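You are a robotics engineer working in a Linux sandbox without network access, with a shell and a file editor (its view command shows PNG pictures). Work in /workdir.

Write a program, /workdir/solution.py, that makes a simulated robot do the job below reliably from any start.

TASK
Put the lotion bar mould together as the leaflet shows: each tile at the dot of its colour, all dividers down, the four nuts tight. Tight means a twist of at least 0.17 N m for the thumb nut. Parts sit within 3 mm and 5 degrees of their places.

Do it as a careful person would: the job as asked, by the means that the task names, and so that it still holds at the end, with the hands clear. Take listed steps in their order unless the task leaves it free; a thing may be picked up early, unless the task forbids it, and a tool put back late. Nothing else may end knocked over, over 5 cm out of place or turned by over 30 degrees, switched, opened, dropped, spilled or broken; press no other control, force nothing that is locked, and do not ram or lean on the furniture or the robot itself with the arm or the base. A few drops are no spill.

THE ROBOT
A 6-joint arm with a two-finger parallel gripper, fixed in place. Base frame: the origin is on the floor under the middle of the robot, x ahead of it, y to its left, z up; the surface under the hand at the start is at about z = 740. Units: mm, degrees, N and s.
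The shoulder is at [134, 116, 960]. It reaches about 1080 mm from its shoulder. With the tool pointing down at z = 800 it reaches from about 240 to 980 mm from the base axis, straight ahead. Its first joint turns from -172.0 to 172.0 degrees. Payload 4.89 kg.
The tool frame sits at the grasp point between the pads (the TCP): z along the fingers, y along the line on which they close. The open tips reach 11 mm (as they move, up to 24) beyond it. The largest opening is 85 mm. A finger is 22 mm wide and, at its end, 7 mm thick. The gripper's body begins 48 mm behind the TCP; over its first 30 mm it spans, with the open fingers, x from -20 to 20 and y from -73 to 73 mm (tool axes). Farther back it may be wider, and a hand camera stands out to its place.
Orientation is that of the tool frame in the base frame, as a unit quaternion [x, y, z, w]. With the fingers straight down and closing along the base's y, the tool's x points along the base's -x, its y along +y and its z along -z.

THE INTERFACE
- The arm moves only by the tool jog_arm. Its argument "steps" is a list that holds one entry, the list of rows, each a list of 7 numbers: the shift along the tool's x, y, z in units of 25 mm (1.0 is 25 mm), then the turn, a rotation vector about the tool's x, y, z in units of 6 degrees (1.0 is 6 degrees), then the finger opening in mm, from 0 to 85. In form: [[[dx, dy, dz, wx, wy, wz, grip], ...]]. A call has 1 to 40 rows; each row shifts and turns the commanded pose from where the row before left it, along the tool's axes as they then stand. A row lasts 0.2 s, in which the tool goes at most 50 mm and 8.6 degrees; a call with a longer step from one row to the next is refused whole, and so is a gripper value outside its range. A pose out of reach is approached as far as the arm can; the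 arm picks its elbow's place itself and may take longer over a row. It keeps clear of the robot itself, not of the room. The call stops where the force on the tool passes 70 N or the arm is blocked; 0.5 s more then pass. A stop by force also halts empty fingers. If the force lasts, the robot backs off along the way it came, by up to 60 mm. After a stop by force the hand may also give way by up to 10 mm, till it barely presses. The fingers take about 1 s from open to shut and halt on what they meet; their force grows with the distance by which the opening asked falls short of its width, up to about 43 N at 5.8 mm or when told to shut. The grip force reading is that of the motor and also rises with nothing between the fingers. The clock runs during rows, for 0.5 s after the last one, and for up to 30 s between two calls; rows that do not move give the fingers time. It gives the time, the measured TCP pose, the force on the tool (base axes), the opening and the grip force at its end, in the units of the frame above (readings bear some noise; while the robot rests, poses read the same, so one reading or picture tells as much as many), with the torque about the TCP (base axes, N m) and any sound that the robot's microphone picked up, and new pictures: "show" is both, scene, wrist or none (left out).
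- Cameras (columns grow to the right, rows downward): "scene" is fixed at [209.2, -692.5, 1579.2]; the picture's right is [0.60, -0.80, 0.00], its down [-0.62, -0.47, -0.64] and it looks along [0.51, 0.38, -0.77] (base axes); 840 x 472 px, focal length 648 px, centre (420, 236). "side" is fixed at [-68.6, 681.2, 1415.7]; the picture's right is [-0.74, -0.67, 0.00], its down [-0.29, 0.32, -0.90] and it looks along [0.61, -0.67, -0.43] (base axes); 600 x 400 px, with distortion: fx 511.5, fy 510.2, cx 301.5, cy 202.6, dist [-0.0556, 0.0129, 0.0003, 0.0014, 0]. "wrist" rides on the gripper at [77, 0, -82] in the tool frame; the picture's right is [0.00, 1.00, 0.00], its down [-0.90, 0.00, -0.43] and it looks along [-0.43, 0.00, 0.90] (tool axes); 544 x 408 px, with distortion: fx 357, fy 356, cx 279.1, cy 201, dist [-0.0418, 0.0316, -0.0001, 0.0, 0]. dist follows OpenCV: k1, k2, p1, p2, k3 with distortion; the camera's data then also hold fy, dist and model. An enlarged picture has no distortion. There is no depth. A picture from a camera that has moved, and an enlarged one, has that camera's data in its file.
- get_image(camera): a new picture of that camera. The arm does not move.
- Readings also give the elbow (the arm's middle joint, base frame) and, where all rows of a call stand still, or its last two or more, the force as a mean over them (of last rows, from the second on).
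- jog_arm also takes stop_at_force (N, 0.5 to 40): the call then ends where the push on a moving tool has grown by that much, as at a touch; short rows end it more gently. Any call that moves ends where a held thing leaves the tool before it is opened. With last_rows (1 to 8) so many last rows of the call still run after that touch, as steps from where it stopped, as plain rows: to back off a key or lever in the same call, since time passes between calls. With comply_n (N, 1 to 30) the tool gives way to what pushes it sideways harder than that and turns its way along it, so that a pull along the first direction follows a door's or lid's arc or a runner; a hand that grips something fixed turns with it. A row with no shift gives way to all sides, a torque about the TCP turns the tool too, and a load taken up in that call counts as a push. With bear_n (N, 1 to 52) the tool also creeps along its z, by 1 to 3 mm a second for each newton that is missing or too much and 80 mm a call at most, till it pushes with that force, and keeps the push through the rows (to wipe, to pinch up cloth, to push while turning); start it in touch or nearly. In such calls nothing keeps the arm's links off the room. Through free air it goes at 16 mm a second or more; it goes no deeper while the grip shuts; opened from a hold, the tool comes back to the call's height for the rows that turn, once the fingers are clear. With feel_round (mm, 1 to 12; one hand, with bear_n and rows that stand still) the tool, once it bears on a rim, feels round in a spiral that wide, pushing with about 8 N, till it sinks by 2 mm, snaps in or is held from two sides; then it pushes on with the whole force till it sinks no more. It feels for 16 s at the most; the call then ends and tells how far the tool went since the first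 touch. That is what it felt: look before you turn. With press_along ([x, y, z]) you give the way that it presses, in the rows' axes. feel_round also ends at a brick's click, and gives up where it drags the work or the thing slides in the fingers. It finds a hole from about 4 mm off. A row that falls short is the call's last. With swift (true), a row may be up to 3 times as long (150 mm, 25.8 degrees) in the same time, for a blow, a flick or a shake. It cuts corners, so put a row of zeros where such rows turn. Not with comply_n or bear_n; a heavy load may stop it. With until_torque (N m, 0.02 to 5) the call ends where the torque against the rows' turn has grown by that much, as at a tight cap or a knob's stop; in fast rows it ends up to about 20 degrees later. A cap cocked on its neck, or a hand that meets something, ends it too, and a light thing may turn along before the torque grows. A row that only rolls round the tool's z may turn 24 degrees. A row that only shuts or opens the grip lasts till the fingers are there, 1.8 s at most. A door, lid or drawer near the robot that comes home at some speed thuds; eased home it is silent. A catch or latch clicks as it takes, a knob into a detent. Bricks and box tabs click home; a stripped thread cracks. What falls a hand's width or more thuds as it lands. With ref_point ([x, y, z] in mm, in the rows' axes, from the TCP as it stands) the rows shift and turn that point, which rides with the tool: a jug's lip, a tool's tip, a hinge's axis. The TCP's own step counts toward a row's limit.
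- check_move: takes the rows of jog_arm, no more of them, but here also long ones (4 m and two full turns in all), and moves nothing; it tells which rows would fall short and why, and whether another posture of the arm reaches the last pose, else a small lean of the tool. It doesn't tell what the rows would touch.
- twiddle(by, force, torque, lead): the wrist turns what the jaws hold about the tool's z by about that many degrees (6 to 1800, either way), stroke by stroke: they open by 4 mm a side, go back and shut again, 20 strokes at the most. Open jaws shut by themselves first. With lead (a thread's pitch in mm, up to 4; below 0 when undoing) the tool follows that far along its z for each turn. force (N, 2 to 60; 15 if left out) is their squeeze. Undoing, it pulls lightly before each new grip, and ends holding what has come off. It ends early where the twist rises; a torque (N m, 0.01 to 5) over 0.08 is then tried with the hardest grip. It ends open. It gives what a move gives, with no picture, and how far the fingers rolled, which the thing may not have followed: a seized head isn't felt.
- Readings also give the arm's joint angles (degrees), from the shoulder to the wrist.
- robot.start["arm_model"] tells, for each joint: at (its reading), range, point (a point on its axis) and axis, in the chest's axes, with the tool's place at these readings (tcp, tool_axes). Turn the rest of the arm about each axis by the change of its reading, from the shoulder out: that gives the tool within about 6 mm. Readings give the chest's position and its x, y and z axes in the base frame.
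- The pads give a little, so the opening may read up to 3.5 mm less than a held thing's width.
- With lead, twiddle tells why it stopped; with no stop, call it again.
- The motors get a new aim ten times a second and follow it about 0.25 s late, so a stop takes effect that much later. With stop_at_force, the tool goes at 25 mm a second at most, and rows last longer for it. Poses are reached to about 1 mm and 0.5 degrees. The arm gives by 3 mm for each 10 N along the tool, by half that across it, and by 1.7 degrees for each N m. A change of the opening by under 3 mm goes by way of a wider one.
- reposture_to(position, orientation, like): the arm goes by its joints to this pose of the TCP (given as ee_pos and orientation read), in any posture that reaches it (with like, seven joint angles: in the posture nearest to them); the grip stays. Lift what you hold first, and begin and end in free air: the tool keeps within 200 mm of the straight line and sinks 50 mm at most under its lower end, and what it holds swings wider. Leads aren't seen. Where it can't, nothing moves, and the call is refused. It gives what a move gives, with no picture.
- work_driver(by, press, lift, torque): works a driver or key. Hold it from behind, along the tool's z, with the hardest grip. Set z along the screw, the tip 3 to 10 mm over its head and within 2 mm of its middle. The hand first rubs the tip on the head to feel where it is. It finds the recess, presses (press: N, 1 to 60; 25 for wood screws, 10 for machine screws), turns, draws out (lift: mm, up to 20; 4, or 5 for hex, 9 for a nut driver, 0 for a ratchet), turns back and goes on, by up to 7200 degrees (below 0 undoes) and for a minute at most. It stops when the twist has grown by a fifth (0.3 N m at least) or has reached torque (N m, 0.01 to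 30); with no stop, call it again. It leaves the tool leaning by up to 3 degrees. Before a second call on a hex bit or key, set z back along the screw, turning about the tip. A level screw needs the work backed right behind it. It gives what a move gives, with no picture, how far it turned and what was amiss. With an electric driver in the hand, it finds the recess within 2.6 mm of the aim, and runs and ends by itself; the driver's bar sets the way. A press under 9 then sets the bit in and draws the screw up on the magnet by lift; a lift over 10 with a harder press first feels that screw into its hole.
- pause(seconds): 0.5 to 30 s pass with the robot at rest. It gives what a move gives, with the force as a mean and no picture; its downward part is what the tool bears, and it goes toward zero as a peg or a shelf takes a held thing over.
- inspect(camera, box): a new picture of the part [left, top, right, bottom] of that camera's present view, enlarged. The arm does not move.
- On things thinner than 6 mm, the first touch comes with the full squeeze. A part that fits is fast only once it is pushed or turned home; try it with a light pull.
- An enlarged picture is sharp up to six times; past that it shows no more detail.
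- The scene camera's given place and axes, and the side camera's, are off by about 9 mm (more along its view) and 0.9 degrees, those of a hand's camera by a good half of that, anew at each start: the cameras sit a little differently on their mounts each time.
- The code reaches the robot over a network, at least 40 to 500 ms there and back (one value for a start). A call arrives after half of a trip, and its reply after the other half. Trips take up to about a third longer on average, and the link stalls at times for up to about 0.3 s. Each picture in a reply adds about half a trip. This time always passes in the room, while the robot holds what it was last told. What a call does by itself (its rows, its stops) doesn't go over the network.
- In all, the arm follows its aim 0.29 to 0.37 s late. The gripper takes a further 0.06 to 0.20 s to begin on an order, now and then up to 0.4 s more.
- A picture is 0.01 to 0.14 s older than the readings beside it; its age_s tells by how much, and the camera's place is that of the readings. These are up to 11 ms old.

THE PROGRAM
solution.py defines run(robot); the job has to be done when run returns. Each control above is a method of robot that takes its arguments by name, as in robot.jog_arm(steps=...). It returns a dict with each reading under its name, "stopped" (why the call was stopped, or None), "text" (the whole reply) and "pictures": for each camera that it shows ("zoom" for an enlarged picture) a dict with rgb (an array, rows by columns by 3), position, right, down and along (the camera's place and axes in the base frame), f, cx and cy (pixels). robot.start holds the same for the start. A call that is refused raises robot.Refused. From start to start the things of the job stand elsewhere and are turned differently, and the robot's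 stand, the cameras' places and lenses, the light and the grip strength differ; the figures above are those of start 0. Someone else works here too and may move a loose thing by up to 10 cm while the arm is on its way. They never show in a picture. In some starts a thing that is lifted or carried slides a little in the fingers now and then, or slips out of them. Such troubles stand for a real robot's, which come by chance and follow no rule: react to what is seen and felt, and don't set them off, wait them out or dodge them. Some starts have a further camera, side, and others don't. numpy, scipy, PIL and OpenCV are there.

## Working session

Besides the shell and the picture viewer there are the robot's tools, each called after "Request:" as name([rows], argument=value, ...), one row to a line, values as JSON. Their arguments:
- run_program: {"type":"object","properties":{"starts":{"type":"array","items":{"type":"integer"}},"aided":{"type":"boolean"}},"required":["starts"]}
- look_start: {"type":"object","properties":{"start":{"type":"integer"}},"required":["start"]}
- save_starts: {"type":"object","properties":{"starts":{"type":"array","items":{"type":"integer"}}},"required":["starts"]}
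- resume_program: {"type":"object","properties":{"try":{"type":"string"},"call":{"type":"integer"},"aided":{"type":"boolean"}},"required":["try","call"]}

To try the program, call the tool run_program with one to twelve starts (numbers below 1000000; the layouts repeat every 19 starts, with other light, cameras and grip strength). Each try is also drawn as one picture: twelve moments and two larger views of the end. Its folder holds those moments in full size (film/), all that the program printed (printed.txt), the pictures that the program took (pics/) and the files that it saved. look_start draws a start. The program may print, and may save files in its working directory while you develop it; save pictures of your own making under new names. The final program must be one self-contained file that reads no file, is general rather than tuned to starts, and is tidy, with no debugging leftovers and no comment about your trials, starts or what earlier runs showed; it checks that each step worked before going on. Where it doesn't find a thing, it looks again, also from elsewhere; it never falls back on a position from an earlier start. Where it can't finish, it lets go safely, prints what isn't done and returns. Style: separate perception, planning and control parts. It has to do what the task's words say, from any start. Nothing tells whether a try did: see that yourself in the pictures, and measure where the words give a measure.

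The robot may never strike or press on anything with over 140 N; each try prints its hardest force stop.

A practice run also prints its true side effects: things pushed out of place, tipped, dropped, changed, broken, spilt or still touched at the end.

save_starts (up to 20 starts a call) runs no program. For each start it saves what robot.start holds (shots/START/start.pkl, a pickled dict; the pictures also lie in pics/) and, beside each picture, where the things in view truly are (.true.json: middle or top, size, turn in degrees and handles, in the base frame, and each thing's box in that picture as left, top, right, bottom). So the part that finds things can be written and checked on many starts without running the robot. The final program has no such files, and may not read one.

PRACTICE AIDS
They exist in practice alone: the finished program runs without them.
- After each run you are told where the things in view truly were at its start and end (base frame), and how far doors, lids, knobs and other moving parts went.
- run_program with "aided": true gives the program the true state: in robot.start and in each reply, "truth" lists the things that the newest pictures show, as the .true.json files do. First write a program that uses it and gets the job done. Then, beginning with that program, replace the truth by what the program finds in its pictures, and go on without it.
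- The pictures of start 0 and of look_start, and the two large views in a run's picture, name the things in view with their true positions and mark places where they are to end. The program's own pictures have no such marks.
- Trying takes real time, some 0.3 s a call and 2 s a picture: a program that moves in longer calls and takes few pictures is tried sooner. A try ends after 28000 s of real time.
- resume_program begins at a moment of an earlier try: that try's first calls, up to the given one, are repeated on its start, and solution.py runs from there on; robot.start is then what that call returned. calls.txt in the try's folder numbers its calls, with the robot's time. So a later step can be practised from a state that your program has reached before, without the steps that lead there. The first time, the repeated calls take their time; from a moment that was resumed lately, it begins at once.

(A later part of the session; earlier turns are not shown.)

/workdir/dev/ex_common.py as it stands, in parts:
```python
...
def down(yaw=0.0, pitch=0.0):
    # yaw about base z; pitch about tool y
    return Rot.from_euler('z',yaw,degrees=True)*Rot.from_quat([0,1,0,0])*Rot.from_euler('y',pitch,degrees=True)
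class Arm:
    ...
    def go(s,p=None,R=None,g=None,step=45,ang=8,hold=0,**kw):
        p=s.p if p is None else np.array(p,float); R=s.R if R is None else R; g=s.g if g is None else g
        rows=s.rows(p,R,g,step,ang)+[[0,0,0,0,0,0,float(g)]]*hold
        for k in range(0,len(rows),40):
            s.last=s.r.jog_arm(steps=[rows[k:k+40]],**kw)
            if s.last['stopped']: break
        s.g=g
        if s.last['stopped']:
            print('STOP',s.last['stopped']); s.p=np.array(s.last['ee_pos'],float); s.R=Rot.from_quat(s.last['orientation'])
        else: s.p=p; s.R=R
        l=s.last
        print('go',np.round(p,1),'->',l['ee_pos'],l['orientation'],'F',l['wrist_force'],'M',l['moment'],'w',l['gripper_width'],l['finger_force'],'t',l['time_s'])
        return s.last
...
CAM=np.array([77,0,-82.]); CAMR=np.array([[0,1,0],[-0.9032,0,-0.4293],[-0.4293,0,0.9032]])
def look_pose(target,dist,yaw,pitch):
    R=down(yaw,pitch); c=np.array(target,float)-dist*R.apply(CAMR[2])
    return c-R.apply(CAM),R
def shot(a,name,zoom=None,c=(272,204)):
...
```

Request:
run_program(starts=[14])

```text
start 14: the program ran to its end; ended at 84 s after 65 calls; force stops 1, the hardest at 70 N; side effects: none; picture: runs/004_start14/film.png
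truly, at the start (base frame, mm): mould base middle [683.0, -248.0, 766.0], turned -90.0 degrees; purple stamp tile middle [637.0, -465.0, 754.0], turned -95.0 degrees; yellow stamp tile middle [630.0, -540.0, 754.0], turned -95.0 degrees; blue stamp tile middle [623.0, -615.0, 754.0], turned -95.0 degrees; green stamp tile middle [708.0, -507.0, 754.0], turned -95.0 degrees; pink stamp tile middle [698.0, -655.0, 754.0], turned 82.0 degrees; grooved wall middle [723.0, -41.0, 765.0], turned 0.0 degrees; grooved wall middle [967.0, 163.0, 756.0], turned -123.0 degrees; divider plate middle [803.0, -460.0, 772.0], turned -95.0 degrees; divider plate middle [799.0, -498.0, 772.0], turned -95.0 degrees; divider plate middle [796.0, -536.0, 772.0], turned -95.0 degrees; divider plate middle [792.0, -574.0, 772.0], turned -95.0 degrees; divider plate middle [789.0, -612.0, 772.0], turned -95.0 degrees; divider plate middle [786.0, -650.0, 772.0], turned -95.0 degrees; thumb nut middle [633.0, 103.0, 762.0], turned -180.0 degrees; thumb nut middle [693.0, 103.0, 762.0], turned -180.0 degrees
truly, at the end (base frame, mm): mould base middle [683.0, -248.0, 766.0], turned -90.0 degrees; purple stamp tile middle [637.0, -465.0, 754.0], turned -95.0 degrees; yellow stamp tile middle [630.0, -540.0, 754.0], turned -95.0 degrees; blue stamp tile middle [623.0, -615.0, 754.0], turned -95.0 degrees; green stamp tile middle [708.0, -507.0, 754.0], turned -95.0 degrees; pink stamp tile middle [698.0, -655.0, 754.0], turned 82.0 degrees; grooved wall middle [782.0, 32.0, 765.0], turned 14.0 degrees; grooved wall middle [969.0, 166.0, 756.0], turned -123.0 degrees; divider plate middle [803.0, -460.0, 772.0], turned -95.0 degrees; divider plate middle [799.0, -498.0, 772.0], turned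 -95.0 degrees; divider plate middle [796.0, -536.0, 772.0], turned -95.0 degrees; divider plate middle [792.0, -574.0, 772.0], turned -95.0 degrees; divider plate middle [789.0, -612.0, 772.0], turned -95.0 degrees; divider plate middle [786.0, -650.0, 772.0], turned -95.0 degrees; thumb nut middle [633.0, 103.0, 762.0], turned -180.0 degrees; thumb nut middle [693.0, 103.0, 762.0], turned -180.0 degrees
 -500.9  900. ] -> [808.3, -448.3, 921.1] [0.328, 0.941, -0.061, -0.059] F [0.0, -0.6, -0.3] M [0.0, 0.01, 0.01] w 85.3 0.1 t 54.1
go [ 588.4 -460.8  900. ] -> [632.3, -304.2, 833.3] [0.264, 0.861, -0.206, 0.384] F [-0.7, -0.4, 0.3] M [-0.01, 0.01, -0.02] w 85.3 0.0 t 56.6
go [ 588.4 -460.8  829.3] -> [647.6, -327.6, 769.9] [0.267, 0.859, -0.205, 0.385] F [0.3, -1.6, 5.6] M [0.12, -0.13, -0.05] w 85.5 0.3 t 58.1
go [ 588.4 -460.8  900. ] -> [633.4, -303.3, 832.6] [0.264, 0.86, -0.206, 0.384] F [0.2, -0.2, 0.1] M [-0.01, 0.0, 0.02] w 85.2 0.0 t 59.4
go [ 629.7 -423.6  900. ] -> [686.9, -292.0, 840.2] [0.788, 0.497, -0.19, 0.311] F [-0.6, 0.7, 0.4] M [0.01, -0.02, 0.0] w 85.2 0.0 t 62.1
go [ 629.7 -423.6  833.3] -> [699.1, -315.0, 778.2] [0.787, 0.498, -0.189, 0.31] F [0.5, -0.3, -0.8] M [0.02, -0.02, 0.02] w 85.2 0.1 t 63.6
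go [ 629.7 -423.6  900. ] -> [687.3, -293.1, 839.8] [0.787, 0.498, -0.189, 0.311] F [-0.7, -0.3, 0.7] M [-0.02, 0.02, 0.02] w 85.2 0.0 t 64.8
STOP stopped in row 10: the force on the tool passed its limit at 70 N (the readings are from after the stop); the commanded pose is now the measured one
go [640.   1. 900.] -> [888.7, -1.2, 791.7] [0.827, 0.442, -0.188, 0.292] F [-3.5, -0.2, 4.4] M [0.13, -0.17, 0.0] w 84.3 0.1 t 67.8
go [640.    1.  849.3] -> [638.8, -1.5, 851.3] [0.688, 0.692, -0.157, 0.151] F [0.5, -0.8, 0.2] M [0.02, 0.01, 0.04] w 85.2 0.1 t 70.1
go [640.   1. 900.] -> [639.3, 0.1, 901.4] [0.688, 0.692, -0.157, 0.152] F [1.0, -0.1, 0.9] M [0.03, 0.0, 0.01] w 85.2 0.1 t 71.3
go [663.7 -41.  900. ] -> [663.9, -42.4, 902.6] [-0.002, 0.976, -0.001, -0.219] F [-0.7, 0.1, -0.5] M [0.02, 0.03, 0.0] w 85.2 0.1 t 74.7
go [663.7 -41.  865.1] -> [663.0, -42.6, 867.1] [-0.001, 0.976, -0.001, -0.22] F [-0.4, 0.6, 0.0] M [-0.01, 0.0, -0.03] w 85.2 0.1 t 76.0
go [663.7 -41.  900. ] -> [663.1, -41.6, 901.6] [-0.001, 0.976, -0.002, -0.219] F [-0.7, -1.0, -0.2] M [0.01, -0.01, -0.02] w 85.2 0.0 t 77.0
go [584.2 103.  900. ] -> [584.4, 101.6, 903.0] [-0.002, 0.967, -0.003, 0.256] F [0.0, 0.1, 0.2] M [0.03, -0.05, 0.0] w 85.2 0.1 t 79.3
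go [584.2 103.  837.3] -> [583.2, 101.4, 839.8] [-0.001, 0.967, -0.003, 0.256] F [-0.2, -0.4, 1.1] M [-0.01, -0.03, 0.01] w 85.2 0.0 t 80.8
go [ 584.2  103.  1000. ] -> [583.1, 102.0, 1002.8] [-0.001, 0.967, -0.003, 0.256] F [-0.9, -0.3, 0.5] M [-0.04, 0.01, 0.0] w 85.2 0.1 t 82.4
go [ 800.  150. 1000.] -> [798.5, 151.2, 1001.1] [0.0, 1.0, -0.002, -0.004] F [-0.6, 0.5, -0.6] M [-0.01, 0.04, 0.0] w 85.2 0.0 t 84.2
```

```bash
cd /workdir/runs/004_start14; cut -c1-200 printed.txt | head -34; cat c0.json;  python3 -c "
import cv2,numpy as np
f=lambda n:cv2.imread(n+'.png')[:408]
cv2.imwrite('/tmp/m2.png',np.vstack([np.hstack([f(x) for x in r.split()]) for r in ['stud rib rib2','rib3 wall wall2','nut far c3']]))
"
```

```text
go [ 400. -400. 1007.] -> [400.1, -399.2, 1006.2] [0.0, 1.0, 0.0, -0.002] F [0.7, -0.2, -0.6] M [0.05, -0.01, 0.01] w 85.3 0.1 t 1.3
go [ 625.4 -248.   897.8] -> [624.9, -248.2, 897.3] [0.0, 1.0, 0.0, 0.0] F [0.2, -0.2, 0.4] M [-0.04, 0.0, 0.01] w 85.3 0.0 t 3.9
go [ 693.2 -248.   898.1] -> [693.2, -248.2, 897.8] [0.001, 0.976, 0.0, -0.216] F [-1.2, 0.6, -0.3] M [0.0, 0.0, 0.01] w 85.3 0.2 t 5.9
go [ 654.7 -253.3  901.5] -> [654.6, -253.3, 902.0] [-0.381, 0.921, -0.035, -0.08] F [-0.1, 0.4, 1.2] M [-0.01, -0.04, 0.0] w 85.3 0.1 t 8.4
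go [ 660.  -266.2  940.1] -> [660.2, -266.9, 939.5] [0.705, -0.704, 0.062, 0.06] F [-0.5, -0.1, -0.3] M [-0.01, 0.04, 0.03] w 85.3 0.1 t 10.8
go [ 654.7 -242.7  901.5] -> [654.8, -242.7, 901.6] [0.379, 0.921, 0.03, -0.081] F [0.7, -0.7, -0.2] M [-0.03, -0.02, -0.01] w 85.3 0.1 t 15.5
go [ 660.  -229.8  940.1] -> [660.3, -230.4, 940.0] [0.705, 0.705, 0.06, -0.061] F [-0.5, -0.1, -0.5] M [-0.02, -0.01, 0.0] w 85.3 0.2 t 17.9
go [ 620.5 -248.  1017.2] -> [620.3, -248.7, 1017.3] [0.001, 0.996, 0.001, -0.085] F [-0.9, 0.6, -0.1] M [-0.02, 0.0, 0.01] w 85.3 0.0 t 21.6
go [ 575.2 -248.   876.8] -> [575.2, -248.4, 876.3] [0.0, 0.985, 0.0, 0.172] F [0.0, -0.3, -0.7] M [0.0, 0.0, -0.02] w 85.3 0.2 t 23.6
go [ 575.2 -248.   900. ] -> [575.0, -248.1, 899.3] [0.0, 0.985, 0.001, 0.172] F [0.1, -0.3, -0.6] M [0.01, 0.01, 0.0] w 85.3 0.1 t 24.7
go [ 596.2 -138.   900. ] -> [596.0, -136.7, 901.0] [0.0, 0.966, 0.001, 0.257] F [0.8, 0.6, -0.3] M [0.03, 0.01, 0.0] w 85.3 0.2 t 26.1
go [ 596.2 -138.   845.3] -> [595.4, -137.3, 844.9] [-0.001, 0.966, 0.002, 0.258] F [0.6, 0.5, 0.4] M [-0.03, -0.01, -0.01] w 85.3 0.0 t 27.6
go [ 596.2 -138.   900. ] -> [594.7, -138.1, 900.0] [-0.001, 0.966, 0.001, 0.258] F [0.0, 0.1, 0.8] M [-0.01, -0.03, -0.03] w 85.3 0.0 t 28.9
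go [ 634.2 -248.   900. ] -> [634.2, -248.4, 900.1] [-0.001, 0.966, 0.003, 0.257] F [0.2, 0.3, -0.5] M [0.01, 0.0, 0.0] w 85.3 0.1 t 30.2
go [ 634.2 -248.   823.3] -> [634.0, -248.0, 822.9] [-0.001, 0.966, 0.001, 0.258] F [-1.2, 0.2, -0.5] M [-0.02, -0.04, 0.0] w 85.3 0.0 t 31.7
go [ 634.2 -248.   900. ] -> [634.5, -248.5, 900.9] [-0.001, 0.966, 0.001, 0.258] F [0.8, 0.3, 0.7] M [-0.03, 0.02, 0.02] w 85.3 0.1 t 33.0
go [ 662.  -284.4  900. ] -> [661.1, -284.3, 900.5] [-0.493, 0.853, 0.086, 0.151] F [0.3, -0.7, 0.2] M [0.04, -0.01, 0.03] w 85.3 0.0 t 35.3
go [ 662.  -284.4  837.7] -> [661.2, -284.3, 837.4] [-0.492, 0.853, 0.086, 0.151] F [0.6, 0.1, 0.4] M [-0.03, -0.01, -0.01] w 85.3 0.1 t 36.9
go [ 662.  -284.4  900. ] -> [660.5, -283.7, 900.3] [-0.492, 0.853, 0.085, 0.15] F [0.4, -0.4, -0.6] M [-0.03, -0.01, 0.02] w 85.3 0.1 t 38.1
go [ 716.7 -248.   900. ] -> [716.2, -248.2, 900.4] [0.001, 0.976, -0.001, -0.216] F [0.3, -0.6, -0.6] M [0.01, -0.02, 0.0] w 85.3 0.1 t 40.8
go [ 716.7 -248.   831.1] -> [716.5, -248.6, 831.0] [0.0, 0.976, 0.0, -0.216] F [0.0, -0.1, -0.3] M [-0.01, 0.02, 0.0] w 85.3 0.1 t 42.4
go [ 716.7 -248.   900. ] -> [715.8, -247.6, 899.7] [0.0, 0.977, -0.001, -0.214] F [-0.2, 0.4, -0.7] M [0.04, -0.01, 0.01] w 85.3 0.0 t 43.6
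go [ 797.3 -395.1  900. ] -> [796.7, -395.1, 900.9] [0.661, 0.719, -0.144, 0.16] F [0.5, -0.7, 0.9] M [-0.01, -0.02, 0.0] w 85.3 0.0 t 47.0
go [ 797.3 -395.1  868.4] -> [796.4, -395.2, 868.9] [0.66, 0.719, -0.145, 0.16] F [0.0, 0.6, -0.2] M [-0.01, -0.01, 0.01] w 85.3 0.1 t 48.4
go [ 797.3 -395.1  900. ] -> [797.4, -395.0, 901.2] [0.66, 0.72, -0.144, 0.161] F [-0.1, -0.4, 0.6] M [-0.01, 0.03, -0.02] w 85.3 0.1 t 49.4
go [ 828.6 -500.9  900. ] -> [814.7, -456.8, 900.4] [0.328, 0.941, -0.06, -0.06] F [-0.3, 0.2, -0.7] M [0.01, 0.01, 0.0] w 85.3 0.1 t 51.8
go [ 828.6 -500.9  853.1] -> [816.5, -463.5, 877.6] [0.328, 0.941, -0.06, -0.06] F [0.0, -0.4, 1.1] M [-0.05, -0.01, 0.02] w 85.3 0.0 t 52.9
go [ 828.6 -500.9  900. ] -> [808.3, -448.3, 921.1] [0.328, 0.941, -0.061, -0.059] F [0.0, -0.6, -0.3] M [0.0, 0.01, 0.01] w 85.3 0.1 t 54.1
go [ 588.4 -460.8  900. ] -> [632.3, -304.2, 833.3] [0.264, 0.861, -0.206, 0.384] F [-0.7, -0.4, 0.3] M [-0.01, 0.01, -0.02] w 85.3 0.0 t 56.6
go [ 588.4 -460.8  829.3] -> [647.6, -327.6, 769.9] [0.267, 0.859, -0.205, 0.385] F [0.3, -1.6, 5.6] M [0.12, -0.13, -0.05] w 85.5 0.3 t 58.1
go [ 588.4 -460.8  900. ] -> [633.4, -303.3, 832.6] [0.264, 0.86, -0.206, 0.384] F [0.2, -0.2, 0.1] M [-0.01, 0.0, 0.02] w 85.2 0.0 t 59.4
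go [ 629.7 -423.6  900. ] -> [686.9, -292.0, 840.2] [0.788, 0.497, -0.19, 0.311] F [-0.6, 0.7, 0.4] M [0.01, -0.02, 0.0] w 85.2 0.0 t 62.1
go [ 629.7 -423.6  833.3] -> [699.1, -315.0, 778.2] [0.787, 0.498, -0.189, 0.31] F [0.5, -0.3, -0.8] M [0.02, -0.02, 0.02] w 85.2 0.1 t 63.6
go [ 629.7 -423.6  900. ] -> [687.3, -293.1, 839.8] [0.787, 0.498, -0.189, 0.311] F [-0.7, -0.3, 0.7] M [-0.02, 0.02, 0.02] w 85.2 0.0 t 64.8
{"position": [547.8, -247.5, 978.8], "right": [-0.0001, 1.0, -0.0001], "down": [0.9027, 0.0002, 0.4302], "along": [0.4302, -0.0001, -0.9027], "f": 357.0, "cx": 279.1, "cy": 201.0, "fy": 356.0, "dist": [-0.0418, 0.0316, -0.0001, 0.0, 0.0], "model": "radial", "age_s": 0.089, "ee": [624.9, -248.2, 897.3], "q": [0.0, 1.0, 0.0, 0.0], "keys": ["stopped", "text", "taken", "pictures"]}
```

View /tmp/m2.png

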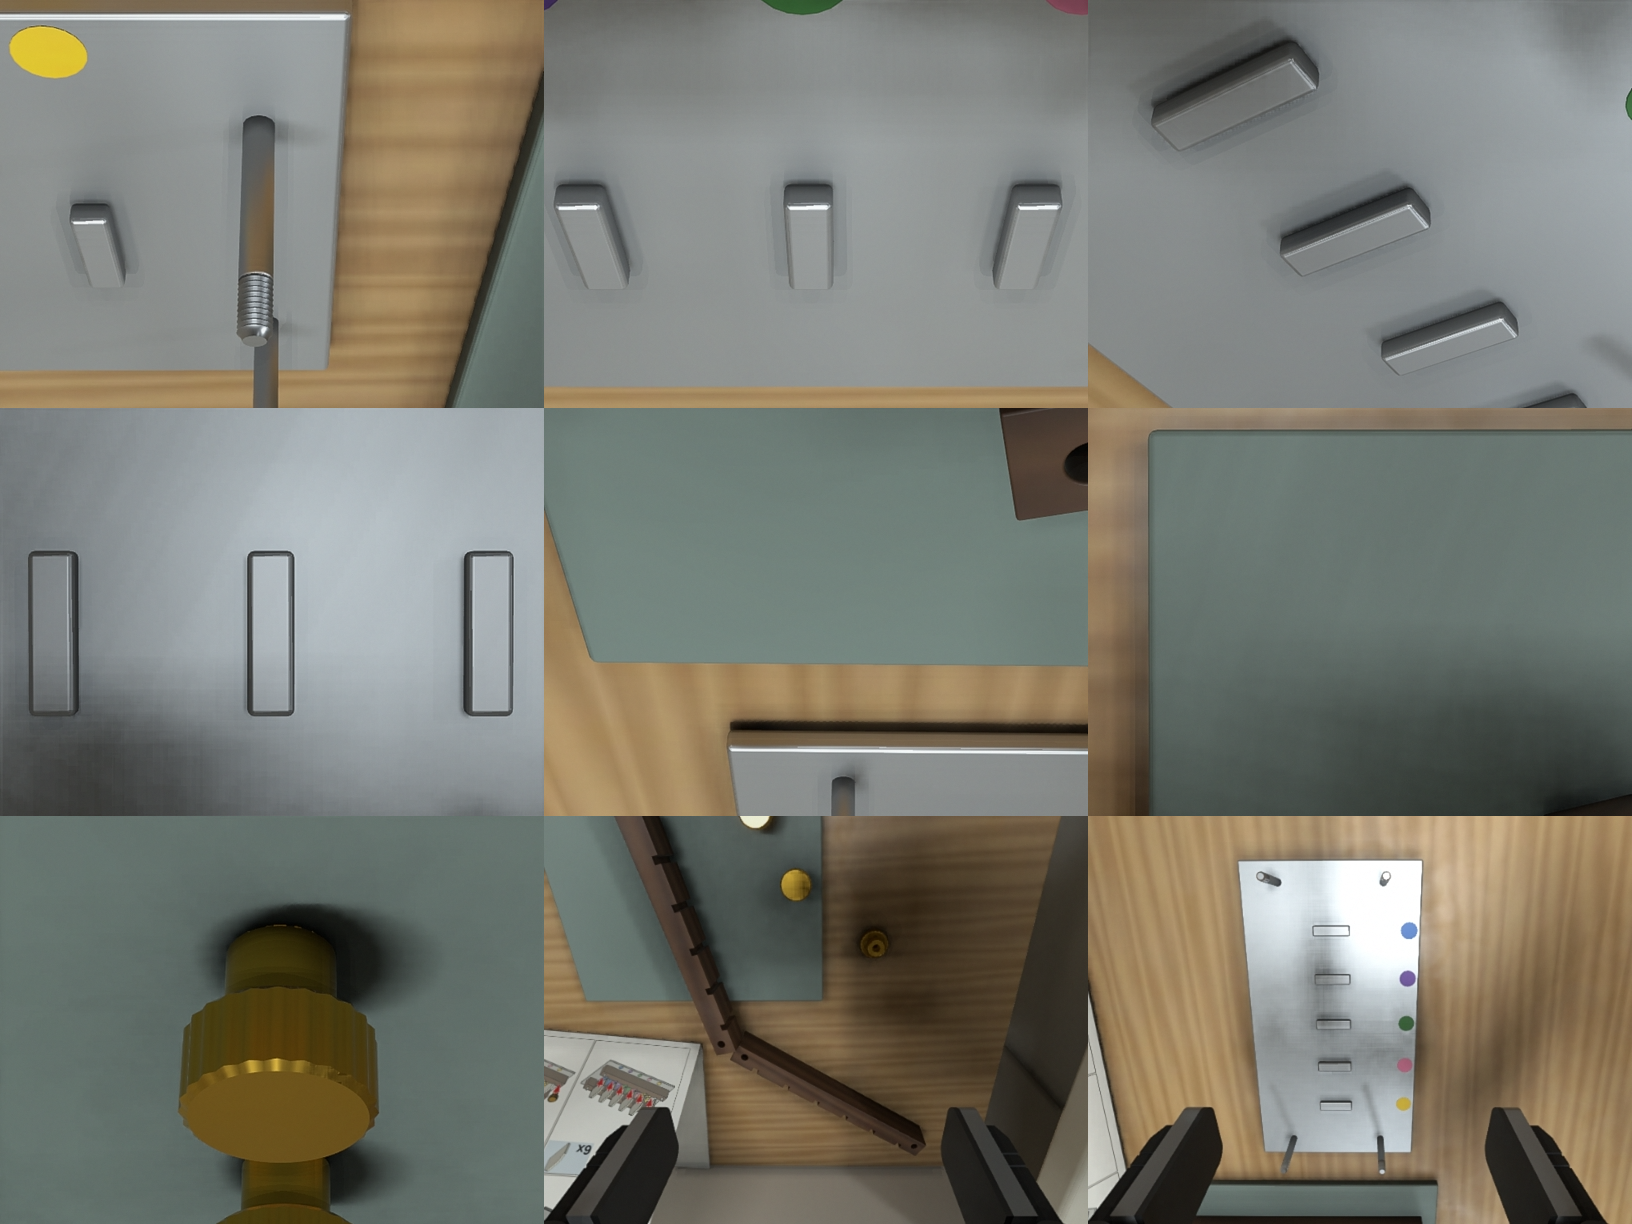

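```bash
cd /workdir; cat > dev/ba0.py <<'E'
import numpy as np, cv2, json, sys
from scipy.optimize import least_squares
from scipy.spatial.transform import Rotation as Rot
from scipy.ndimage import map_coordinates
np.set_printoptions(precision=3,suppress=True,linewidth=150)
D=sys.argv[1] if len(sys.argv)>1 else 'runs/004_start14/'
def load(n,D=D):
    j=json.load(open(D+n+'.json')); j['rgb']=cv2.imread(D+n+'.png')[:,:,::-1]; return j
def proj(j,P,h=np.zeros(7)):
    R=np.array([j['right'],j['down'],j['along']]); u,_,vt=np.linalg.svd(R); R=u@vt
    c=(np.atleast_2d(P)-j['position'])@R.T
    c=Rot.from_rotvec(h[3:6],degrees=True).inv().apply(c-h[:3])
    x,y=c[:,0]/c[:,2],c[:,1]/c[:,2]
    if 'dist' in j:
        k1,k2,p1,p2,k3=j['dist']; r2=x*x+y*y; s=1+k1*r2+k2*r2*r2
        x,y=x*s+2*p1*x*y+p2*(r2+2*x*x),y*s+p1*(r2+2*y*y)+2*p2*x*y
    return np.c_[j['f']*(1+h[6])*x+j['cx'],j.get('fy',j['f'])*(1+h[6])*y+j['cy']]
if __name__=='__main__':
  J=[load(f'c{i}') for i in range(8)]
  for j in J:
    R=Rot.from_quat(j['q']); print(R.inv().apply(np.array(j['position'])-j['ee']), R.inv().apply(j['along']))
  P0=np.array([[625,-248+36*k,746] for k in (-2,-1,0,1,2)],float)
  obs=[]
  for j in J:
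    rgb=j['rgb'].astype(float); ch=rgb.max(2)-rgb.min(2)
    lab=cv2.cvtColor(j['rgb'].copy(),cv2.COLOR_RGB2LAB).astype(float)
    m=(np.hypot(lab[...,1]-128,lab[...,2]-128)>18).astype(np.uint8)
    m=cv2.morphologyEx(m,cv2.MORPH_OPEN,np.ones((5,5)))
    n,l,st,ce=cv2.connectedComponentsWithStats(m)
    ce=ce[(st[:,4]>60)&(st[:,4]<600)]
    o=[]
    for p in proj(j,P0):
        c=ce[np.argmin(np.linalg.norm(ce-p,axis=1))]
        if np.linalg.norm(c-p)>18: c=p
        # radial edges
        for it in range(3):
            a=np.linspace(0,2*np.pi,48,endpoint=False); r=np.arange(3,13,.1)
            X=c[0]+np.cos(a)[:,None]*r; Y=c[1]+np.sin(a)[:,None]*r
            prof=np.stack([map_coordinates(cv2.GaussianBlur(rgb[...,k],(0,0),.6),[Y,X],order=3) for k in range(3)],-1)
            d=np.linalg.norm(prof-np.median(prof[:,0],0),axis=-1)
            g=np.gradient(d,axis=1); k=g.argmax(1)
            pts=np.c_[X[range(48),k],Y[range(48),k]]
            e=cv2.fitEllipse(pts.astype(np.float32)); c=np.array(e[0])
        o.append(c)
    obs.append(np.array(o)); print(np.round(np.array(o)-proj(j,P0),1).ravel(), np.round(e[1],1))
  for usef in (0,1):
    def res(x):
        h=np.r_[x[:6],x[6]*usef]; P=x[7:].reshape(5,3)
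        return np.concatenate([(proj(j,P,h)-o).ravel() for j,o in zip(J,obs)]+[[x[6]*.01]])
    s=least_squares(res,np.r_[np.zeros(7),P0.ravel()],loss='soft_l1',f_scale=.3)
    print(s.x[:7]); print(s.x[7:].reshape(5,3)); print(s.fun[:-1].reshape(8,10), s.fun.std())
E
python3 dev/ba0.py
```

```text
[ 77.1   0.7 -81.5] [-0.43  -0.     0.903]
[ 77.62    0.784 -81.455] [-0.432 -0.     0.902]
[ 76.803   0.695 -81.593] [-0.43  -0.001  0.903]
[ 76.296   0.248 -81.804] [-0.43   0.002  0.903]
[ 77.642   0.523 -81.664] [-0.43   0.001  0.903]
[ 77.696  -0.324 -81.351] [-0.431  0.001  0.902]
[ 77.064   1.036 -81.721] [-0.429 -0.001  0.903]
[ 76.866   0.4   -81.684] [-0.43   0.     0.903]
[-12.4   4.6  -9.1   4.9  -6.    4.5  -2.8   4.5   0.7   4.4] [17.6 20.1]
[-11.5   2.5  -8.6   2.5  -5.6   2.5  -2.7   1.6   0.3   2.5] [18.  18.6]
[-8.7  0.8 -6.1  3.1 -3.8  5.2 -0.6  6.  -0.   8.4] [16.2 18.1]
[-3.1  1.4 -3.1  3.8 -3.1  5.8 -1.2  7.5 -3.3  8.7] [13.2 14.7]
[-11.5   7.1 -10.    5.6  -8.4   3.9  -7.2   1.   -4.   -0.8] [19.9 20.6]
[-7.3  7.2 -7.6  5.8 -8.   4.1 -9.   2.  -8.9 -0.7] [16.6 17.6]
[-7.4  1.8 -5.7  1.7 -4.   1.7 -1.9 -0.1 -0.5  1.7] [12.1 12.7]
[-13.4   6.3 -10.    6.   -6.6   6.2  -3.    4.1   0.5   4.3] [19.2 21.7]
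[ 4.837 -6.458  6.17  -0.54  -0.062 -0.364 -0.   ]
[[ 624.332 -321.391  747.993]
 [ 624.153 -284.492  747.678]
 [ 623.902 -247.588  747.752]
 [ 622.834 -210.609  747.118]
 [ 623.459 -173.591  747.033]]
[[-0.098 -0.084 -0.229 -0.452 -0.122 -0.056  0.072 -1.627 -0.099 -0.275]
 [-0.019  0.16   0.028  0.268 -0.042  0.207 -0.078 -0.037 -0.13   0.288]
 [-0.029 -0.065 -0.005 -0.053 -0.008 -0.041 -0.292 -0.068 -0.045 -0.181]
 [ 0.066 -0.002 -0.042  0.053 -0.044  0.095 -1.02  -0.208  0.034 -0.109]
 [ 0.084  0.034  0.025 -0.047  0.019 -0.006 -0.009 -0.343  0.057 -0.121]
 [-0.03   0.326  0.017  0.237 -0.085  0.26  -0.47  -0.055  0.051  0.06 ]
 [ 0.188 -0.133  0.176 -0.095  0.192 -0.08  -0.166  0.838  0.238 -0.201]
 [ 0.253  0.01   0.155  0.131  0.152 -0.022  0.207  0.503  0.251  1.33 ]] 0.3213419809972997
[ 4.78  -6.39   6.725 -0.54  -0.066 -0.307  0.015]
[[ 624.849 -320.203  747.819]
 [ 624.703 -283.876  747.567]
 [ 624.486 -247.561  747.664]
 [ 623.472 -211.174  747.056]
 [ 624.122 -174.717  746.831]]
[[-0.069 -0.088 -0.209 -0.435 -0.122 -0.035  0.05  -1.601 -0.146 -0.33 ]
 [-0.081  0.179 -0.007  0.272 -0.053  0.202 -0.059 -0.048 -0.082  0.296]
 [-0.016 -0.017 -0.011 -0.048 -0.008 -0.06  -0.257 -0.076  0.031 -0.198]
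 [ 0.01   0.008 -0.061  0.031 -0.035  0.073 -0.99  -0.186  0.063 -0.061]
 [ 0.     0.068 -0.001 -0.042  0.026 -0.007  0.006 -0.319  0.067 -0.079]
 [-0.051  0.378  0.003  0.233 -0.083  0.229 -0.444 -0.076  0.131  0.038]
 [ 0.222 -0.157  0.201 -0.113  0.199 -0.099 -0.177  0.822  0.219 -0.247]
 [ 0.358 -0.03   0.233  0.135  0.178 -0.011  0.169  0.517  0.156  1.177]] 0.31225444337066594
```

```bash
cd /workdir; python3 - <<'E'
s=open('dev/ex_common.py').read()
s=s.replace("""        if s.last['stopped']:
            print(""","""        if s.last['stopped'] or np.linalg.norm(p-s.last['ee_pos'])>4:
            print(s.last['text'][:300]) if not s.last['stopped'] else 0
            print(""")
open('dev/ex_common.py','w').write(s)
E
cat dev/ex_common.py - > solution.py <<'E'
def campose(p):
    M=np.array([p['right'],p['down'],p['along']]); R=Rot.from_matrix(M.T@CAMR)
    return np.array(p['position'])-R.apply(CAM),R
def run(robot):
    a=Arm(robot)
    T=np.array([660,-248,745.])
    for i,(d,y,p) in enumerate([(260,0,0),(260,0,25),(260,45,10),(300,90,10),(260,-45,10),(300,-90,10),(380,0,10),(260,0,-20)]):
        P,R=look_pose(T,d,y,p); a.go(P,R,hold=2); shot(a,f'c{i}')
    P,R=look_pose([624,-248,747],200,0,25); a.go(P,R)
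    k=0
    for d in [(0,0,0),(0,0,0),(0,0,0),(.3,0,0),(.3,0,0),(.3,0,0),(-.3,0,0),(-.3,0,0),(0,.3,0),(0,.3,0),(0,-.3,0),(0,-.3,0),(0,2,0),(0,-2,0),(0,0,-20),(0,0,20)]:
        r=a.go(a.p+d,show='wrist'); cp,cr=campose(r['pictures']['wrist'])
        p=shot(a,f's{k}',4); k+=1
        cp2,cr2=campose(p)
        print('   cam-ee',np.round(cp-r['ee_pos'],2),np.round(cp2-r['ee_pos'],2),np.round((R.inv()*cr).as_rotvec(degrees=True),3),np.round((R.inv()*cr2).as_rotvec(degrees=True),3), np.round((R.inv()*Rot.from_quat(r['orientation'])).as_rotvec(degrees=True),3),r['joint angles'])
    print(robot.check_move(steps=[[[-20,0,0,0,0,0,85]]]))
    for n,T,d,y,p,z in [('div',[798,-433,770],220,-85,-25,2.5),('div2',[798,-471,770],200,0,0,2.5),('div3',[798,-433,770],220,-60,-35,2.5),
                        ('tile',[633,-453,754],190,0,-30,3),('tile2',[633,-453,754],190,-80,-25,3),('tile3',[633,-453,754],190,0,25,3),
                        ('wall',[640,23,770],200,-90,-25,3),('wall2',[630,23,782],190,0,25,3),('wall3',[723,23,770],300,-90,-15,0),('nut',[633,102,762],190,0,-35,4),('nut2',[633,102,774],190,0,25,4)]:
        P,R=look_pose(T,d,y,p)
        a.go([a.p[0],a.p[1],max(a.p[2],900)]); a.go([P[0],P[1],max(P[2],900)],R); a.go(P,R,hold=2); shot(a,n,z)
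    a.go([a.p[0],a.p[1],1000]); a.go([500,-248,1100],down(0,-35)); shot(a,'far')
    a.go([500,-248,1100],down(45,-35)); shot(a,'far2')
    a.go([500,-248,1100],down(-45,-35)); shot(a,'far3')
E
```

```text
(no output)
```

Request:
run_program(starts=[0])

```text
start 0: the program ran to its end; ended at 137 s after 101 calls; force stops 0; side effects: none; picture: runs/005_start0/film.png
truly, at the start (base frame, mm): mould base middle [683.0, -248.0, 766.0], turned -90.0 degrees; purple stamp tile middle [633.0, -453.0, 754.0], turned -90.0 degrees; yellow stamp tile middle [633.0, -528.0, 754.0], turned -90.0 degrees; blue stamp tile middle [633.0, -603.0, 754.0], turned -90.0 degrees; green stamp tile middle [708.0, -488.0, 754.0], turned -90.0 degrees; pink stamp tile middle [708.0, -568.0, 754.0], turned -90.0 degrees; grooved wall middle [723.0, -42.0, 765.0], turned 0.0 degrees; grooved wall middle [723.0, 23.0, 765.0], turned 0.0 degrees; divider plate middle [798.0, -433.0, 772.0], turned -90.0 degrees; divider plate middle [798.0, -471.0, 772.0], turned -90.0 degrees; divider plate middle [798.0, -509.0, 772.0], turned -90.0 degrees; divider plate middle [798.0, -547.0, 772.0], turned -90.0 degrees; divider plate middle [798.0, -585.0, 772.0], turned -90.0 degrees; divider plate middle [798.0, -623.0, 772.0], turned -90.0 degrees; thumb nut middle [633.0, 102.0, 762.0], turned 180.0 degrees; thumb nut middle [693.0, 102.0, 762.0], turned 180.0 degrees
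truly, at the end (base frame, mm): mould base middle [683.0, -248.0, 766.0], turned -90.0 degrees; purple stamp tile middle [633.0, -453.0, 754.0], turned -90.0 degrees; yellow stamp tile middle [633.0, -528.0, 754.0], turned -90.0 degrees; blue stamp tile middle [633.0, -603.0, 754.0], turned -90.0 degrees; green stamp tile middle [708.0, -488.0, 754.0], turned -90.0 degrees; pink stamp tile middle [708.0, -568.0, 754.0], turned -90.0 degrees; grooved wall middle [723.0, -42.0, 765.0], turned 0.0 degrees; grooved wall middle [723.0, 23.0, 765.0], turned 0.0 degrees; divider plate middle [798.0, -433.0, 772.0], turned -90.0 degrees; divider plate middle [798.0, -471.0, 772.0], turned -90.0 degrees; divider plate middle [798.0, -509.0, 772.0], turned -90.0 degrees; divider plate middle [798.0, -547.0, 772.0], turned -90.0 degrees; divider plate middle [798.0, -585.0, 772.0], turned -90.0 degrees; divider plate middle [798.0, -623.0, 772.0], turned -90.0 degrees; thumb nut middle [633.0, 102.0, 762.0], turned 180.0 degrees; thumb nut middle [693.0, 102.0, 762.0], turned 180.0 degrees
 w 85.0 0.0 t 94.3
go [640.   72.7 900. ] -> [640.2, 73.0, 900.3] [0.691, 0.69, -0.154, 0.154] F [-0.4, 0.7, -0.1] M [-0.01, -0.01, 0.0] w 85.0 0.1 t 97.8
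go [640.   72.7 855.7] -> [640.3, 73.0, 855.7] [0.691, 0.69, -0.153, 0.152] F [-0.1, -0.4, -1.1] M [-0.02, -0.03, 0.01] w 85.0 0.0 t 99.3
go [640.   72.7 900. ] -> [639.6, 73.5, 900.3] [0.69, 0.691, -0.152, 0.152] F [-0.6, -0.2, -0.2] M [0.03, 0.0, 0.0] w 85.0 0.0 t 100.8
go [663.7  23.  900. ] -> [664.0, 23.6, 900.1] [0.001, 0.977, -0.001, -0.215] F [0.0, -0.2, 0.2] M [0.02, 0.03, 0.0] w 85.0 0.1 t 104.4
go [663.7  23.  865.1] -> [663.8, 23.7, 865.1] [0.002, 0.976, 0.0, -0.216] F [-0.1, -1.4, 0.3] M [0.02, 0.01, -0.01] w 85.0 0.1 t 105.9
go [663.7  23.  900. ] -> [665.1, 24.1, 899.8] [0.001, 0.976, -0.001, -0.216] F [0.0, -1.2, 0.7] M [0.0, 0.0, 0.01] w 85.0 0.0 t 107.4
go [723.  121.9 939.1] -> [724.1, 122.8, 938.6] [0.701, 0.701, -0.094, 0.092] F [-0.2, 0.8, 0.5] M [0.0, 0.02, -0.04] w 85.0 0.0 t 110.9
go [723.  121.9 939.1] -> [724.2, 122.7, 938.8] [0.701, 0.702, -0.093, 0.092] F [0.0, 0.6, 0.5] M [0.02, 0.0, 0.01] w 85.0 0.1 t 112.4
go [723.  121.9 939.1] -> [724.2, 122.7, 938.8] [0.701, 0.702, -0.093, 0.092] F [-0.2, -0.3, 0.8] M [0.03, 0.01, -0.03] w 85.0 0.0 t 113.9
go [577.9 102.  900. ] -> [578.2, 102.6, 900.1] [-0.001, 0.953, -0.001, 0.302] F [-1.1, -0.4, -1.0] M [0.01, 0.02, -0.06] w 85.0 0.0 t 117.3
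go [577.9 102.  832.8] -> [578.7, 101.6, 832.5] [0.0, 0.954, 0.001, 0.301] F [0.5, 1.0, 0.8] M [0.0, -0.01, 0.02] w 85.0 0.1 t 119.0
go [577.9 102.  900. ] -> [578.7, 101.9, 899.9] [0.0, 0.954, 0.001, 0.301] F [0.0, -0.4, -0.1] M [-0.03, 0.02, 0.02] w 85.0 0.0 t 120.7
go [666.7 102.  900. ] -> [668.0, 102.2, 899.9] [0.0, 0.976, -0.002, -0.217] F [0.0, -0.3, 0.0] M [-0.04, -0.02, 0.01] w 85.0 0.0 t 123.4
go [666.7 102.  857.1] -> [667.5, 103.0, 857.4] [-0.001, 0.976, -0.001, -0.217] F [0.1, 0.1, 0.1] M [-0.02, 0.01, -0.03] w 85.0 0.1 t 124.9
go [ 666.7  102.  1000. ] -> [667.4, 102.9, 1000.1] [-0.001, 0.976, -0.001, -0.216] F [0.4, -1.0, -1.1] M [-0.02, -0.02, -0.04] w 85.0 0.0 t 127.0
go [ 500. -248. 1100.] -> [502.0, -246.9, 1099.3] [-0.002, 0.954, -0.001, 0.3] F [-0.3, 0.0, 0.3] M [-0.01, -0.02, 0.03] w 85.0 0.0 t 129.7
go [ 500. -248. 1100.] -> [501.5, -246.9, 1100.3] [-0.366, 0.881, 0.114, 0.277] F [0.3, -0.1, 0.2] M [0.02, 0.02, 0.0] w 85.0 0.1 t 132.2
go [ 500. -248. 1100.] -> [501.4, -247.5, 1101.1] [0.365, 0.881, -0.117, 0.278] F [0.5, 0.9, -0.3] M [-0.01, -0.02, 0.01] w 85.0 0.1 t 136.2
```

```bash
cd /workdir/runs/005_start0; cut -c1-330 printed.txt | sed -n 9,43p | sed 's/F \[.*//'; cd ../..; python3 dev/ba0.py runs/005_start0/ | sed -n '1,8p;17,31p'; cd runs/005_start0; python3 -c "
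import cv2,numpy as np,sys,json
sys.path.insert(0,'/workdir/dev')
from ba0 import proj,load
f=lambda n:cv2.imread(n+'.png')[:408]
cv2.imwrite('/tmp/m2.png',np.vstack([np.hstack([f(x) for x in r.split()]) for r in ['div div2 div3','tile tile2 tile3','wall wall2 wall3','nut nut2 far']]))
for k in range(16):
    j=load(f's{k}','./'); im=j['rgb'].astype(float); m=((im[...,1]-im[...,0])>15).astype(np.uint8)
    n,l,st,ce=cv2.connectedComponentsWithStats(m); c=ce[1+st[1:,4].argmax()]
    ray=np.array(j['along'])+np.array(j['right'])*(c[0]-j['cx'])/j['f']+np.array(j['down'])*(c[1]-j['cy'])/j['f']
    print(k,j['position'],np.round(j['position']+ray*(747-j['position'][2])/ray[2],2),np.round(c,1))
"
```

```text
go [ 657.7 -248.   840.1] -> [657.8, -247.6, 841.0] [0.001, 0.976, -0.001, -0.217] 
go [ 657.7 -248.   840.1] -> [657.6, -247.5, 840.9] [0.001, 0.976, -0.001, -0.217] 
   cam-ee [ 0.45  0.96 -0.52] [ 0.45  0.96 -0.52] [0.099 0.096 0.072] [0.099 0.096 0.072] [0.087 0.07  0.137] [-29.8, 42.5, 0.0, 74.1, 94.6, 102.3, -27.3]
go [ 657.7 -248.   840.1] -> [657.6, -247.5, 840.9] [0.001, 0.976, -0.001, -0.217] 
   cam-ee [ 0.44  0.96 -0.52] [ 0.44  0.96 -0.52] [0.099 0.101 0.072] [0.099 0.101 0.072] [0.087 0.07  0.137] [-29.8, 42.5, 0.0, 74.1, 94.6, 102.3, -27.3]
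go [ 657.7 -248.   840.1] -> [657.6, -247.5, 840.9] [0.001, 0.976, -0.001, -0.217] 
   cam-ee [ 0.44  0.96 -0.52] [ 0.44  0.96 -0.52] [0.099 0.101 0.072] [0.099 0.101 0.072] [0.087 0.07  0.137] [-29.8, 42.5, 0.0, 74.1, 94.6, 102.3, -27.3]
go [ 658.  -248.   840.1] -> [657.6, -247.5, 840.9] [0.001, 0.976, -0.001, -0.217] 
   cam-ee [ 0.45  0.96 -0.52] [ 0.44  0.96 -0.52] [0.099 0.096 0.072] [0.099 0.101 0.072] [0.087 0.07  0.137] [-29.8, 42.5, 0.0, 74.1, 94.6, 102.3, -27.3]
go [ 658.3 -248.   840.1] -> [657.6, -247.5, 840.9] [0.001, 0.976, -0.001, -0.217] 
   cam-ee [ 0.44  0.96 -0.52] [ 0.44  0.96 -0.52] [0.099 0.101 0.072] [0.099 0.101 0.072] [0.087 0.07  0.137] [-29.8, 42.5, 0.0, 74.1, 94.6, 102.3, -27.3]
go [ 658.6 -248.   840.1] -> [658.3, -248.1, 839.7] [0.001, 0.976, -0.001, -0.217] 
   cam-ee [ 0.21  0.94 -0.33] [ 0.22  1.03 -0.33] [0.096 0.119 0.093] [0.103 0.113 0.09 ] [0.087 0.07  0.137] [-29.8, 42.7, 0.0, 74.0, 94.6, 102.3, -27.3]
go [ 658.3 -248.   840.1] -> [658.3, -248.0, 839.8] [0.001, 0.976, -0.001, -0.217] 
   cam-ee [ 0.23  0.92 -0.32] [ 0.23  0.93 -0.42] [0.11  0.107 0.09 ] [0.105 0.107 0.087] [0.087 0.07  0.137] [-29.8, 42.7, 0.0, 74.0, 94.6, 102.3, -27.3]
go [ 658.  -248.   840.1] -> [658.3, -248.0, 839.7] [0.001, 0.976, -0.001, -0.217] 
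   cam-ee [ 0.23  0.82 -0.22] [ 0.23  0.82 -0.22] [0.109 0.107 0.092] [0.109 0.107 0.092] [0.087 0.07  0.137] [-29.8, 42.7, 0.0, 74.0, 94.6, 102.3, -27.3]
go [ 658.  -247.7  840.1] -> [657.5, -247.2, 840.9] [0.001, 0.976, -0.001, -0.217] 
   cam-ee [ 0.47  0.96 -0.41] [ 0.45  0.96 -0.42] [0.102 0.084 0.067] [0.102 0.096 0.067] [0.087 0.07  0.137] [-29.8, 42.5, 0.0, 74.1, 94.6, 102.3, -27.3]
go [ 658.  -247.4  840.1] -> [657.5, -247.2, 840.9] [0.001, 0.976, -0.001, -0.217] 
   cam-ee [ 0.45  0.86 -0.42] [ 0.45  0.86 -0.42] [0.1   0.096 0.069] [0.1   0.096 0.069] [0.087 0.07  0.137] [-29.8, 42.5, 0.0, 74.1, 94.6, 102.3, -27.3]
go [ 658.  -247.7  840.1] -> [657.5, -247.2, 840.9] [0.001, 0.976, -0.001, -0.217] 
   cam-ee [ 0.45  0.97 -0.42] [ 0.45  0.86 -0.42] [0.098 0.096 0.068] [0.1   0.096 0.069] [0.087 0.07  0.137] [-29.8, 42.5, 0.0, 74.1, 94.6, 102.3, -27.3]
go [ 658.  -248.   840.1] -> [657.5, -247.3, 840.8] [0.001, 0.976, -0.001, -0.217] 
   cam-ee [ 0.45  0.96 -0.32] [ 0.45  1.07 -0.32] [0.1   0.096 0.069] [0.098 0.096 0.068] [0.087 0.07  0.137] [-29.8, 42.5, 0.0, 74.1, 94.6, 102.3, -27.3]
go [ 658.  -246.   840.1] -> [657.9, -245.8, 839.7] [0.001, 0.976, -0.001, -0.217] 
   cam-ee [ 0.44  0.96 -0.42] [ 0.45  0.97 -0.42] [0.084 0.101 0.09 ] [0.081 0.096 0.083] [0.087 0.07  0.137] [-29.7, 42.5, 0.0, 74.2, 94.7, 102.3, -27.2]
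go [ 658.  -248.   840.1] -> [657.7, -247.1, 839.9] [0.001, 0.976, -0.001, -0.217] 
   cam-ee [ 0.33  0.65 -0.52] [ 0.33  0.64 -0.52] [0.094 0.107 0.082] [0.098 0.107 0.087] [0.087 0.07  0.137] [-29.8, 42.6, 0.0, 74.2, 94.7, 102.3, -27.3]
go [ 658.  -248.   820.1] -> [657.4, -247.3, 820.5] [0.001, 0.976, -0.001, -0.218] 
   cam-ee [ 0.6   1.11 -0.27] [ 0.61  1.09 -0.23] [0.072 0.176 0.062] [0.092 0.119 0.059] [0.087 0.182 0.137] [-29.8, 43.9, 0.0, 75.0, 96.7, 102.3, -27.3]
go [ 658.  -248.   840.1] -> [657.8, -247.3, 840.3] [0.0, 0.976, -0.001, -0.216] 
   cam-ee [ 0.38  0.91 -0.57] [ 0.47  0.94 -0.41] [0.127 0.027 0.079] [0.107 0.084 0.082] [ 0.112 -0.042  0.025] [-29.8, 42.5, 0.0, 74.2, 94.8, 102.3, -27.3]
{'stopped': None, 'text': 'would fall short: row 1 (row 1: joint 3 at its end (1 is at the shoulder); short by 298.0 mm and 0.0 degrees; no clear posture reaches the last pose from here)', 'would fall short': 'row 1 (row 1: joint 3 at its end (1 is at the shoulder); short by 298.0 mm and 0.0 degrees; no clear posture reaches the
go [ 658. -248.  900.] -> [658.0, -248.0, 901.0] [0.0, 0.976, -0.001, -0.216] 
[ 76.4   0.7 -81.5] [-0.429  0.002  0.903]
[ 76.579   0.886 -81.826] [-0.43   0.001  0.903]
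[ 75.668   0.326 -81.868] [-0.429  0.001  0.903]
[ 76.15   -0.423 -81.947] [-0.431  0.     0.903]
[ 77.276   0.861 -81.398] [-0.428  0.001  0.904]
[ 77.935   0.471 -81.122] [-0.429 -0.002  0.903]
[ 76.615   0.839 -81.574] [-0.429  0.     0.903]
[ 76.625   0.658 -81.169] [-0.429  0.001  0.904]
[ 5.225 -2.426 -8.313  0.445 -0.424  0.385 -0.   ]
[[ 624.208 -320.412  747.293]
 [ 624.278 -283.538  747.307]
 [ 624.344 -246.678  747.453]
 [ 623.53  -209.839  747.117]
 [ 624.322 -172.727  746.222]]
[[-0.037 -0.457  0.001 -0.618  0.064 -0.337  0.163 -0.529 -0.097  0.233]
 [ 0.016 -0.018 -0.086 -0.034 -0.117  0.055 -0.186  0.33  -0.17   0.036]
 [-0.027 -0.056 -0.079 -0.029  0.02   0.061 -0.204 -0.093 -0.098 -0.352]
 [-0.004  0.217 -0.036  0.132  0.038  0.076 -1.105  0.111  0.08  -0.491]
 [ 0.171  0.178  0.08   0.133  0.128  0.18  -0.181 -0.191  0.081 -0.18 ]
 [ 0.079  0.214  0.041  0.232 -0.037  0.348 -0.171 -0.068 -0.025 -0.185]
 [ 0.112  0.039  0.113  0.048  0.069  0.075  0.033 -0.163  0.126 -0.296]
 [-0.018 -0.003  0.157  0.013  0.088 -0.049 -0.001  0.463  0.278  0.352]] 0.2269540316026487
[ 5.2   -2.402 -7.9    0.432 -0.429  0.525  0.017]
0 [623.1, -246.3, 947.3] [ 628.31 -249.94  747.  ] [277.5 221.7]
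1 [623.1, -246.3, 947.3] [ 628.3  -249.94  747.  ] [277.5 221.7]
2 [623.1, -246.3, 947.3] [ 628.3  -249.96  747.  ] [277.4 221.7]
3 [623.1, -246.3, 947.3] [ 628.3  -249.95  747.  ] [277.4 221.7]
4 [623.1, -246.3, 947.3] [ 628.3  -249.95  747.  ] [277.5 221.7]
5 [623.6, -246.8, 946.3] [ 628.22 -250.    747.  ] [280.8 218.1]
6 [623.6, -246.8, 946.3] [ 628.23 -249.99  747.  ] [280.9 218. ]
7 [623.6, -246.9, 946.4] [ 628.22 -250.09  747.  ] [281.  217.9]
8 [623.0, -246.0, 947.4] [ 628.23 -249.9   747.  ] [275.7 221.8]
9 [623.0, -246.1, 947.4] [ 628.25 -249.98  747.  ] [275.9 221.9]
10 [623.0, -246.1, 947.4] [ 628.25 -249.98  747.  ] [275.8 221.9]
11 [623.0, -246.0, 947.4] [ 628.24 -249.89  747.  ] [275.8 221.8]
12 [623.4, -244.6, 946.2] [ 628.45 -249.81  747.  ] [265.8 220.7]
13 [623.1, -246.2, 946.3] [ 628.28 -250.08  747.  ] [275.8 221.9]
14 [623.1, -246.0, 927.2] [ 628.05 -249.93  747.  ] [272.1 224.3]
15 [623.3, -246.1, 946.8] [ 628.37 -249.93  747.  ] [276.4 220.5]
```

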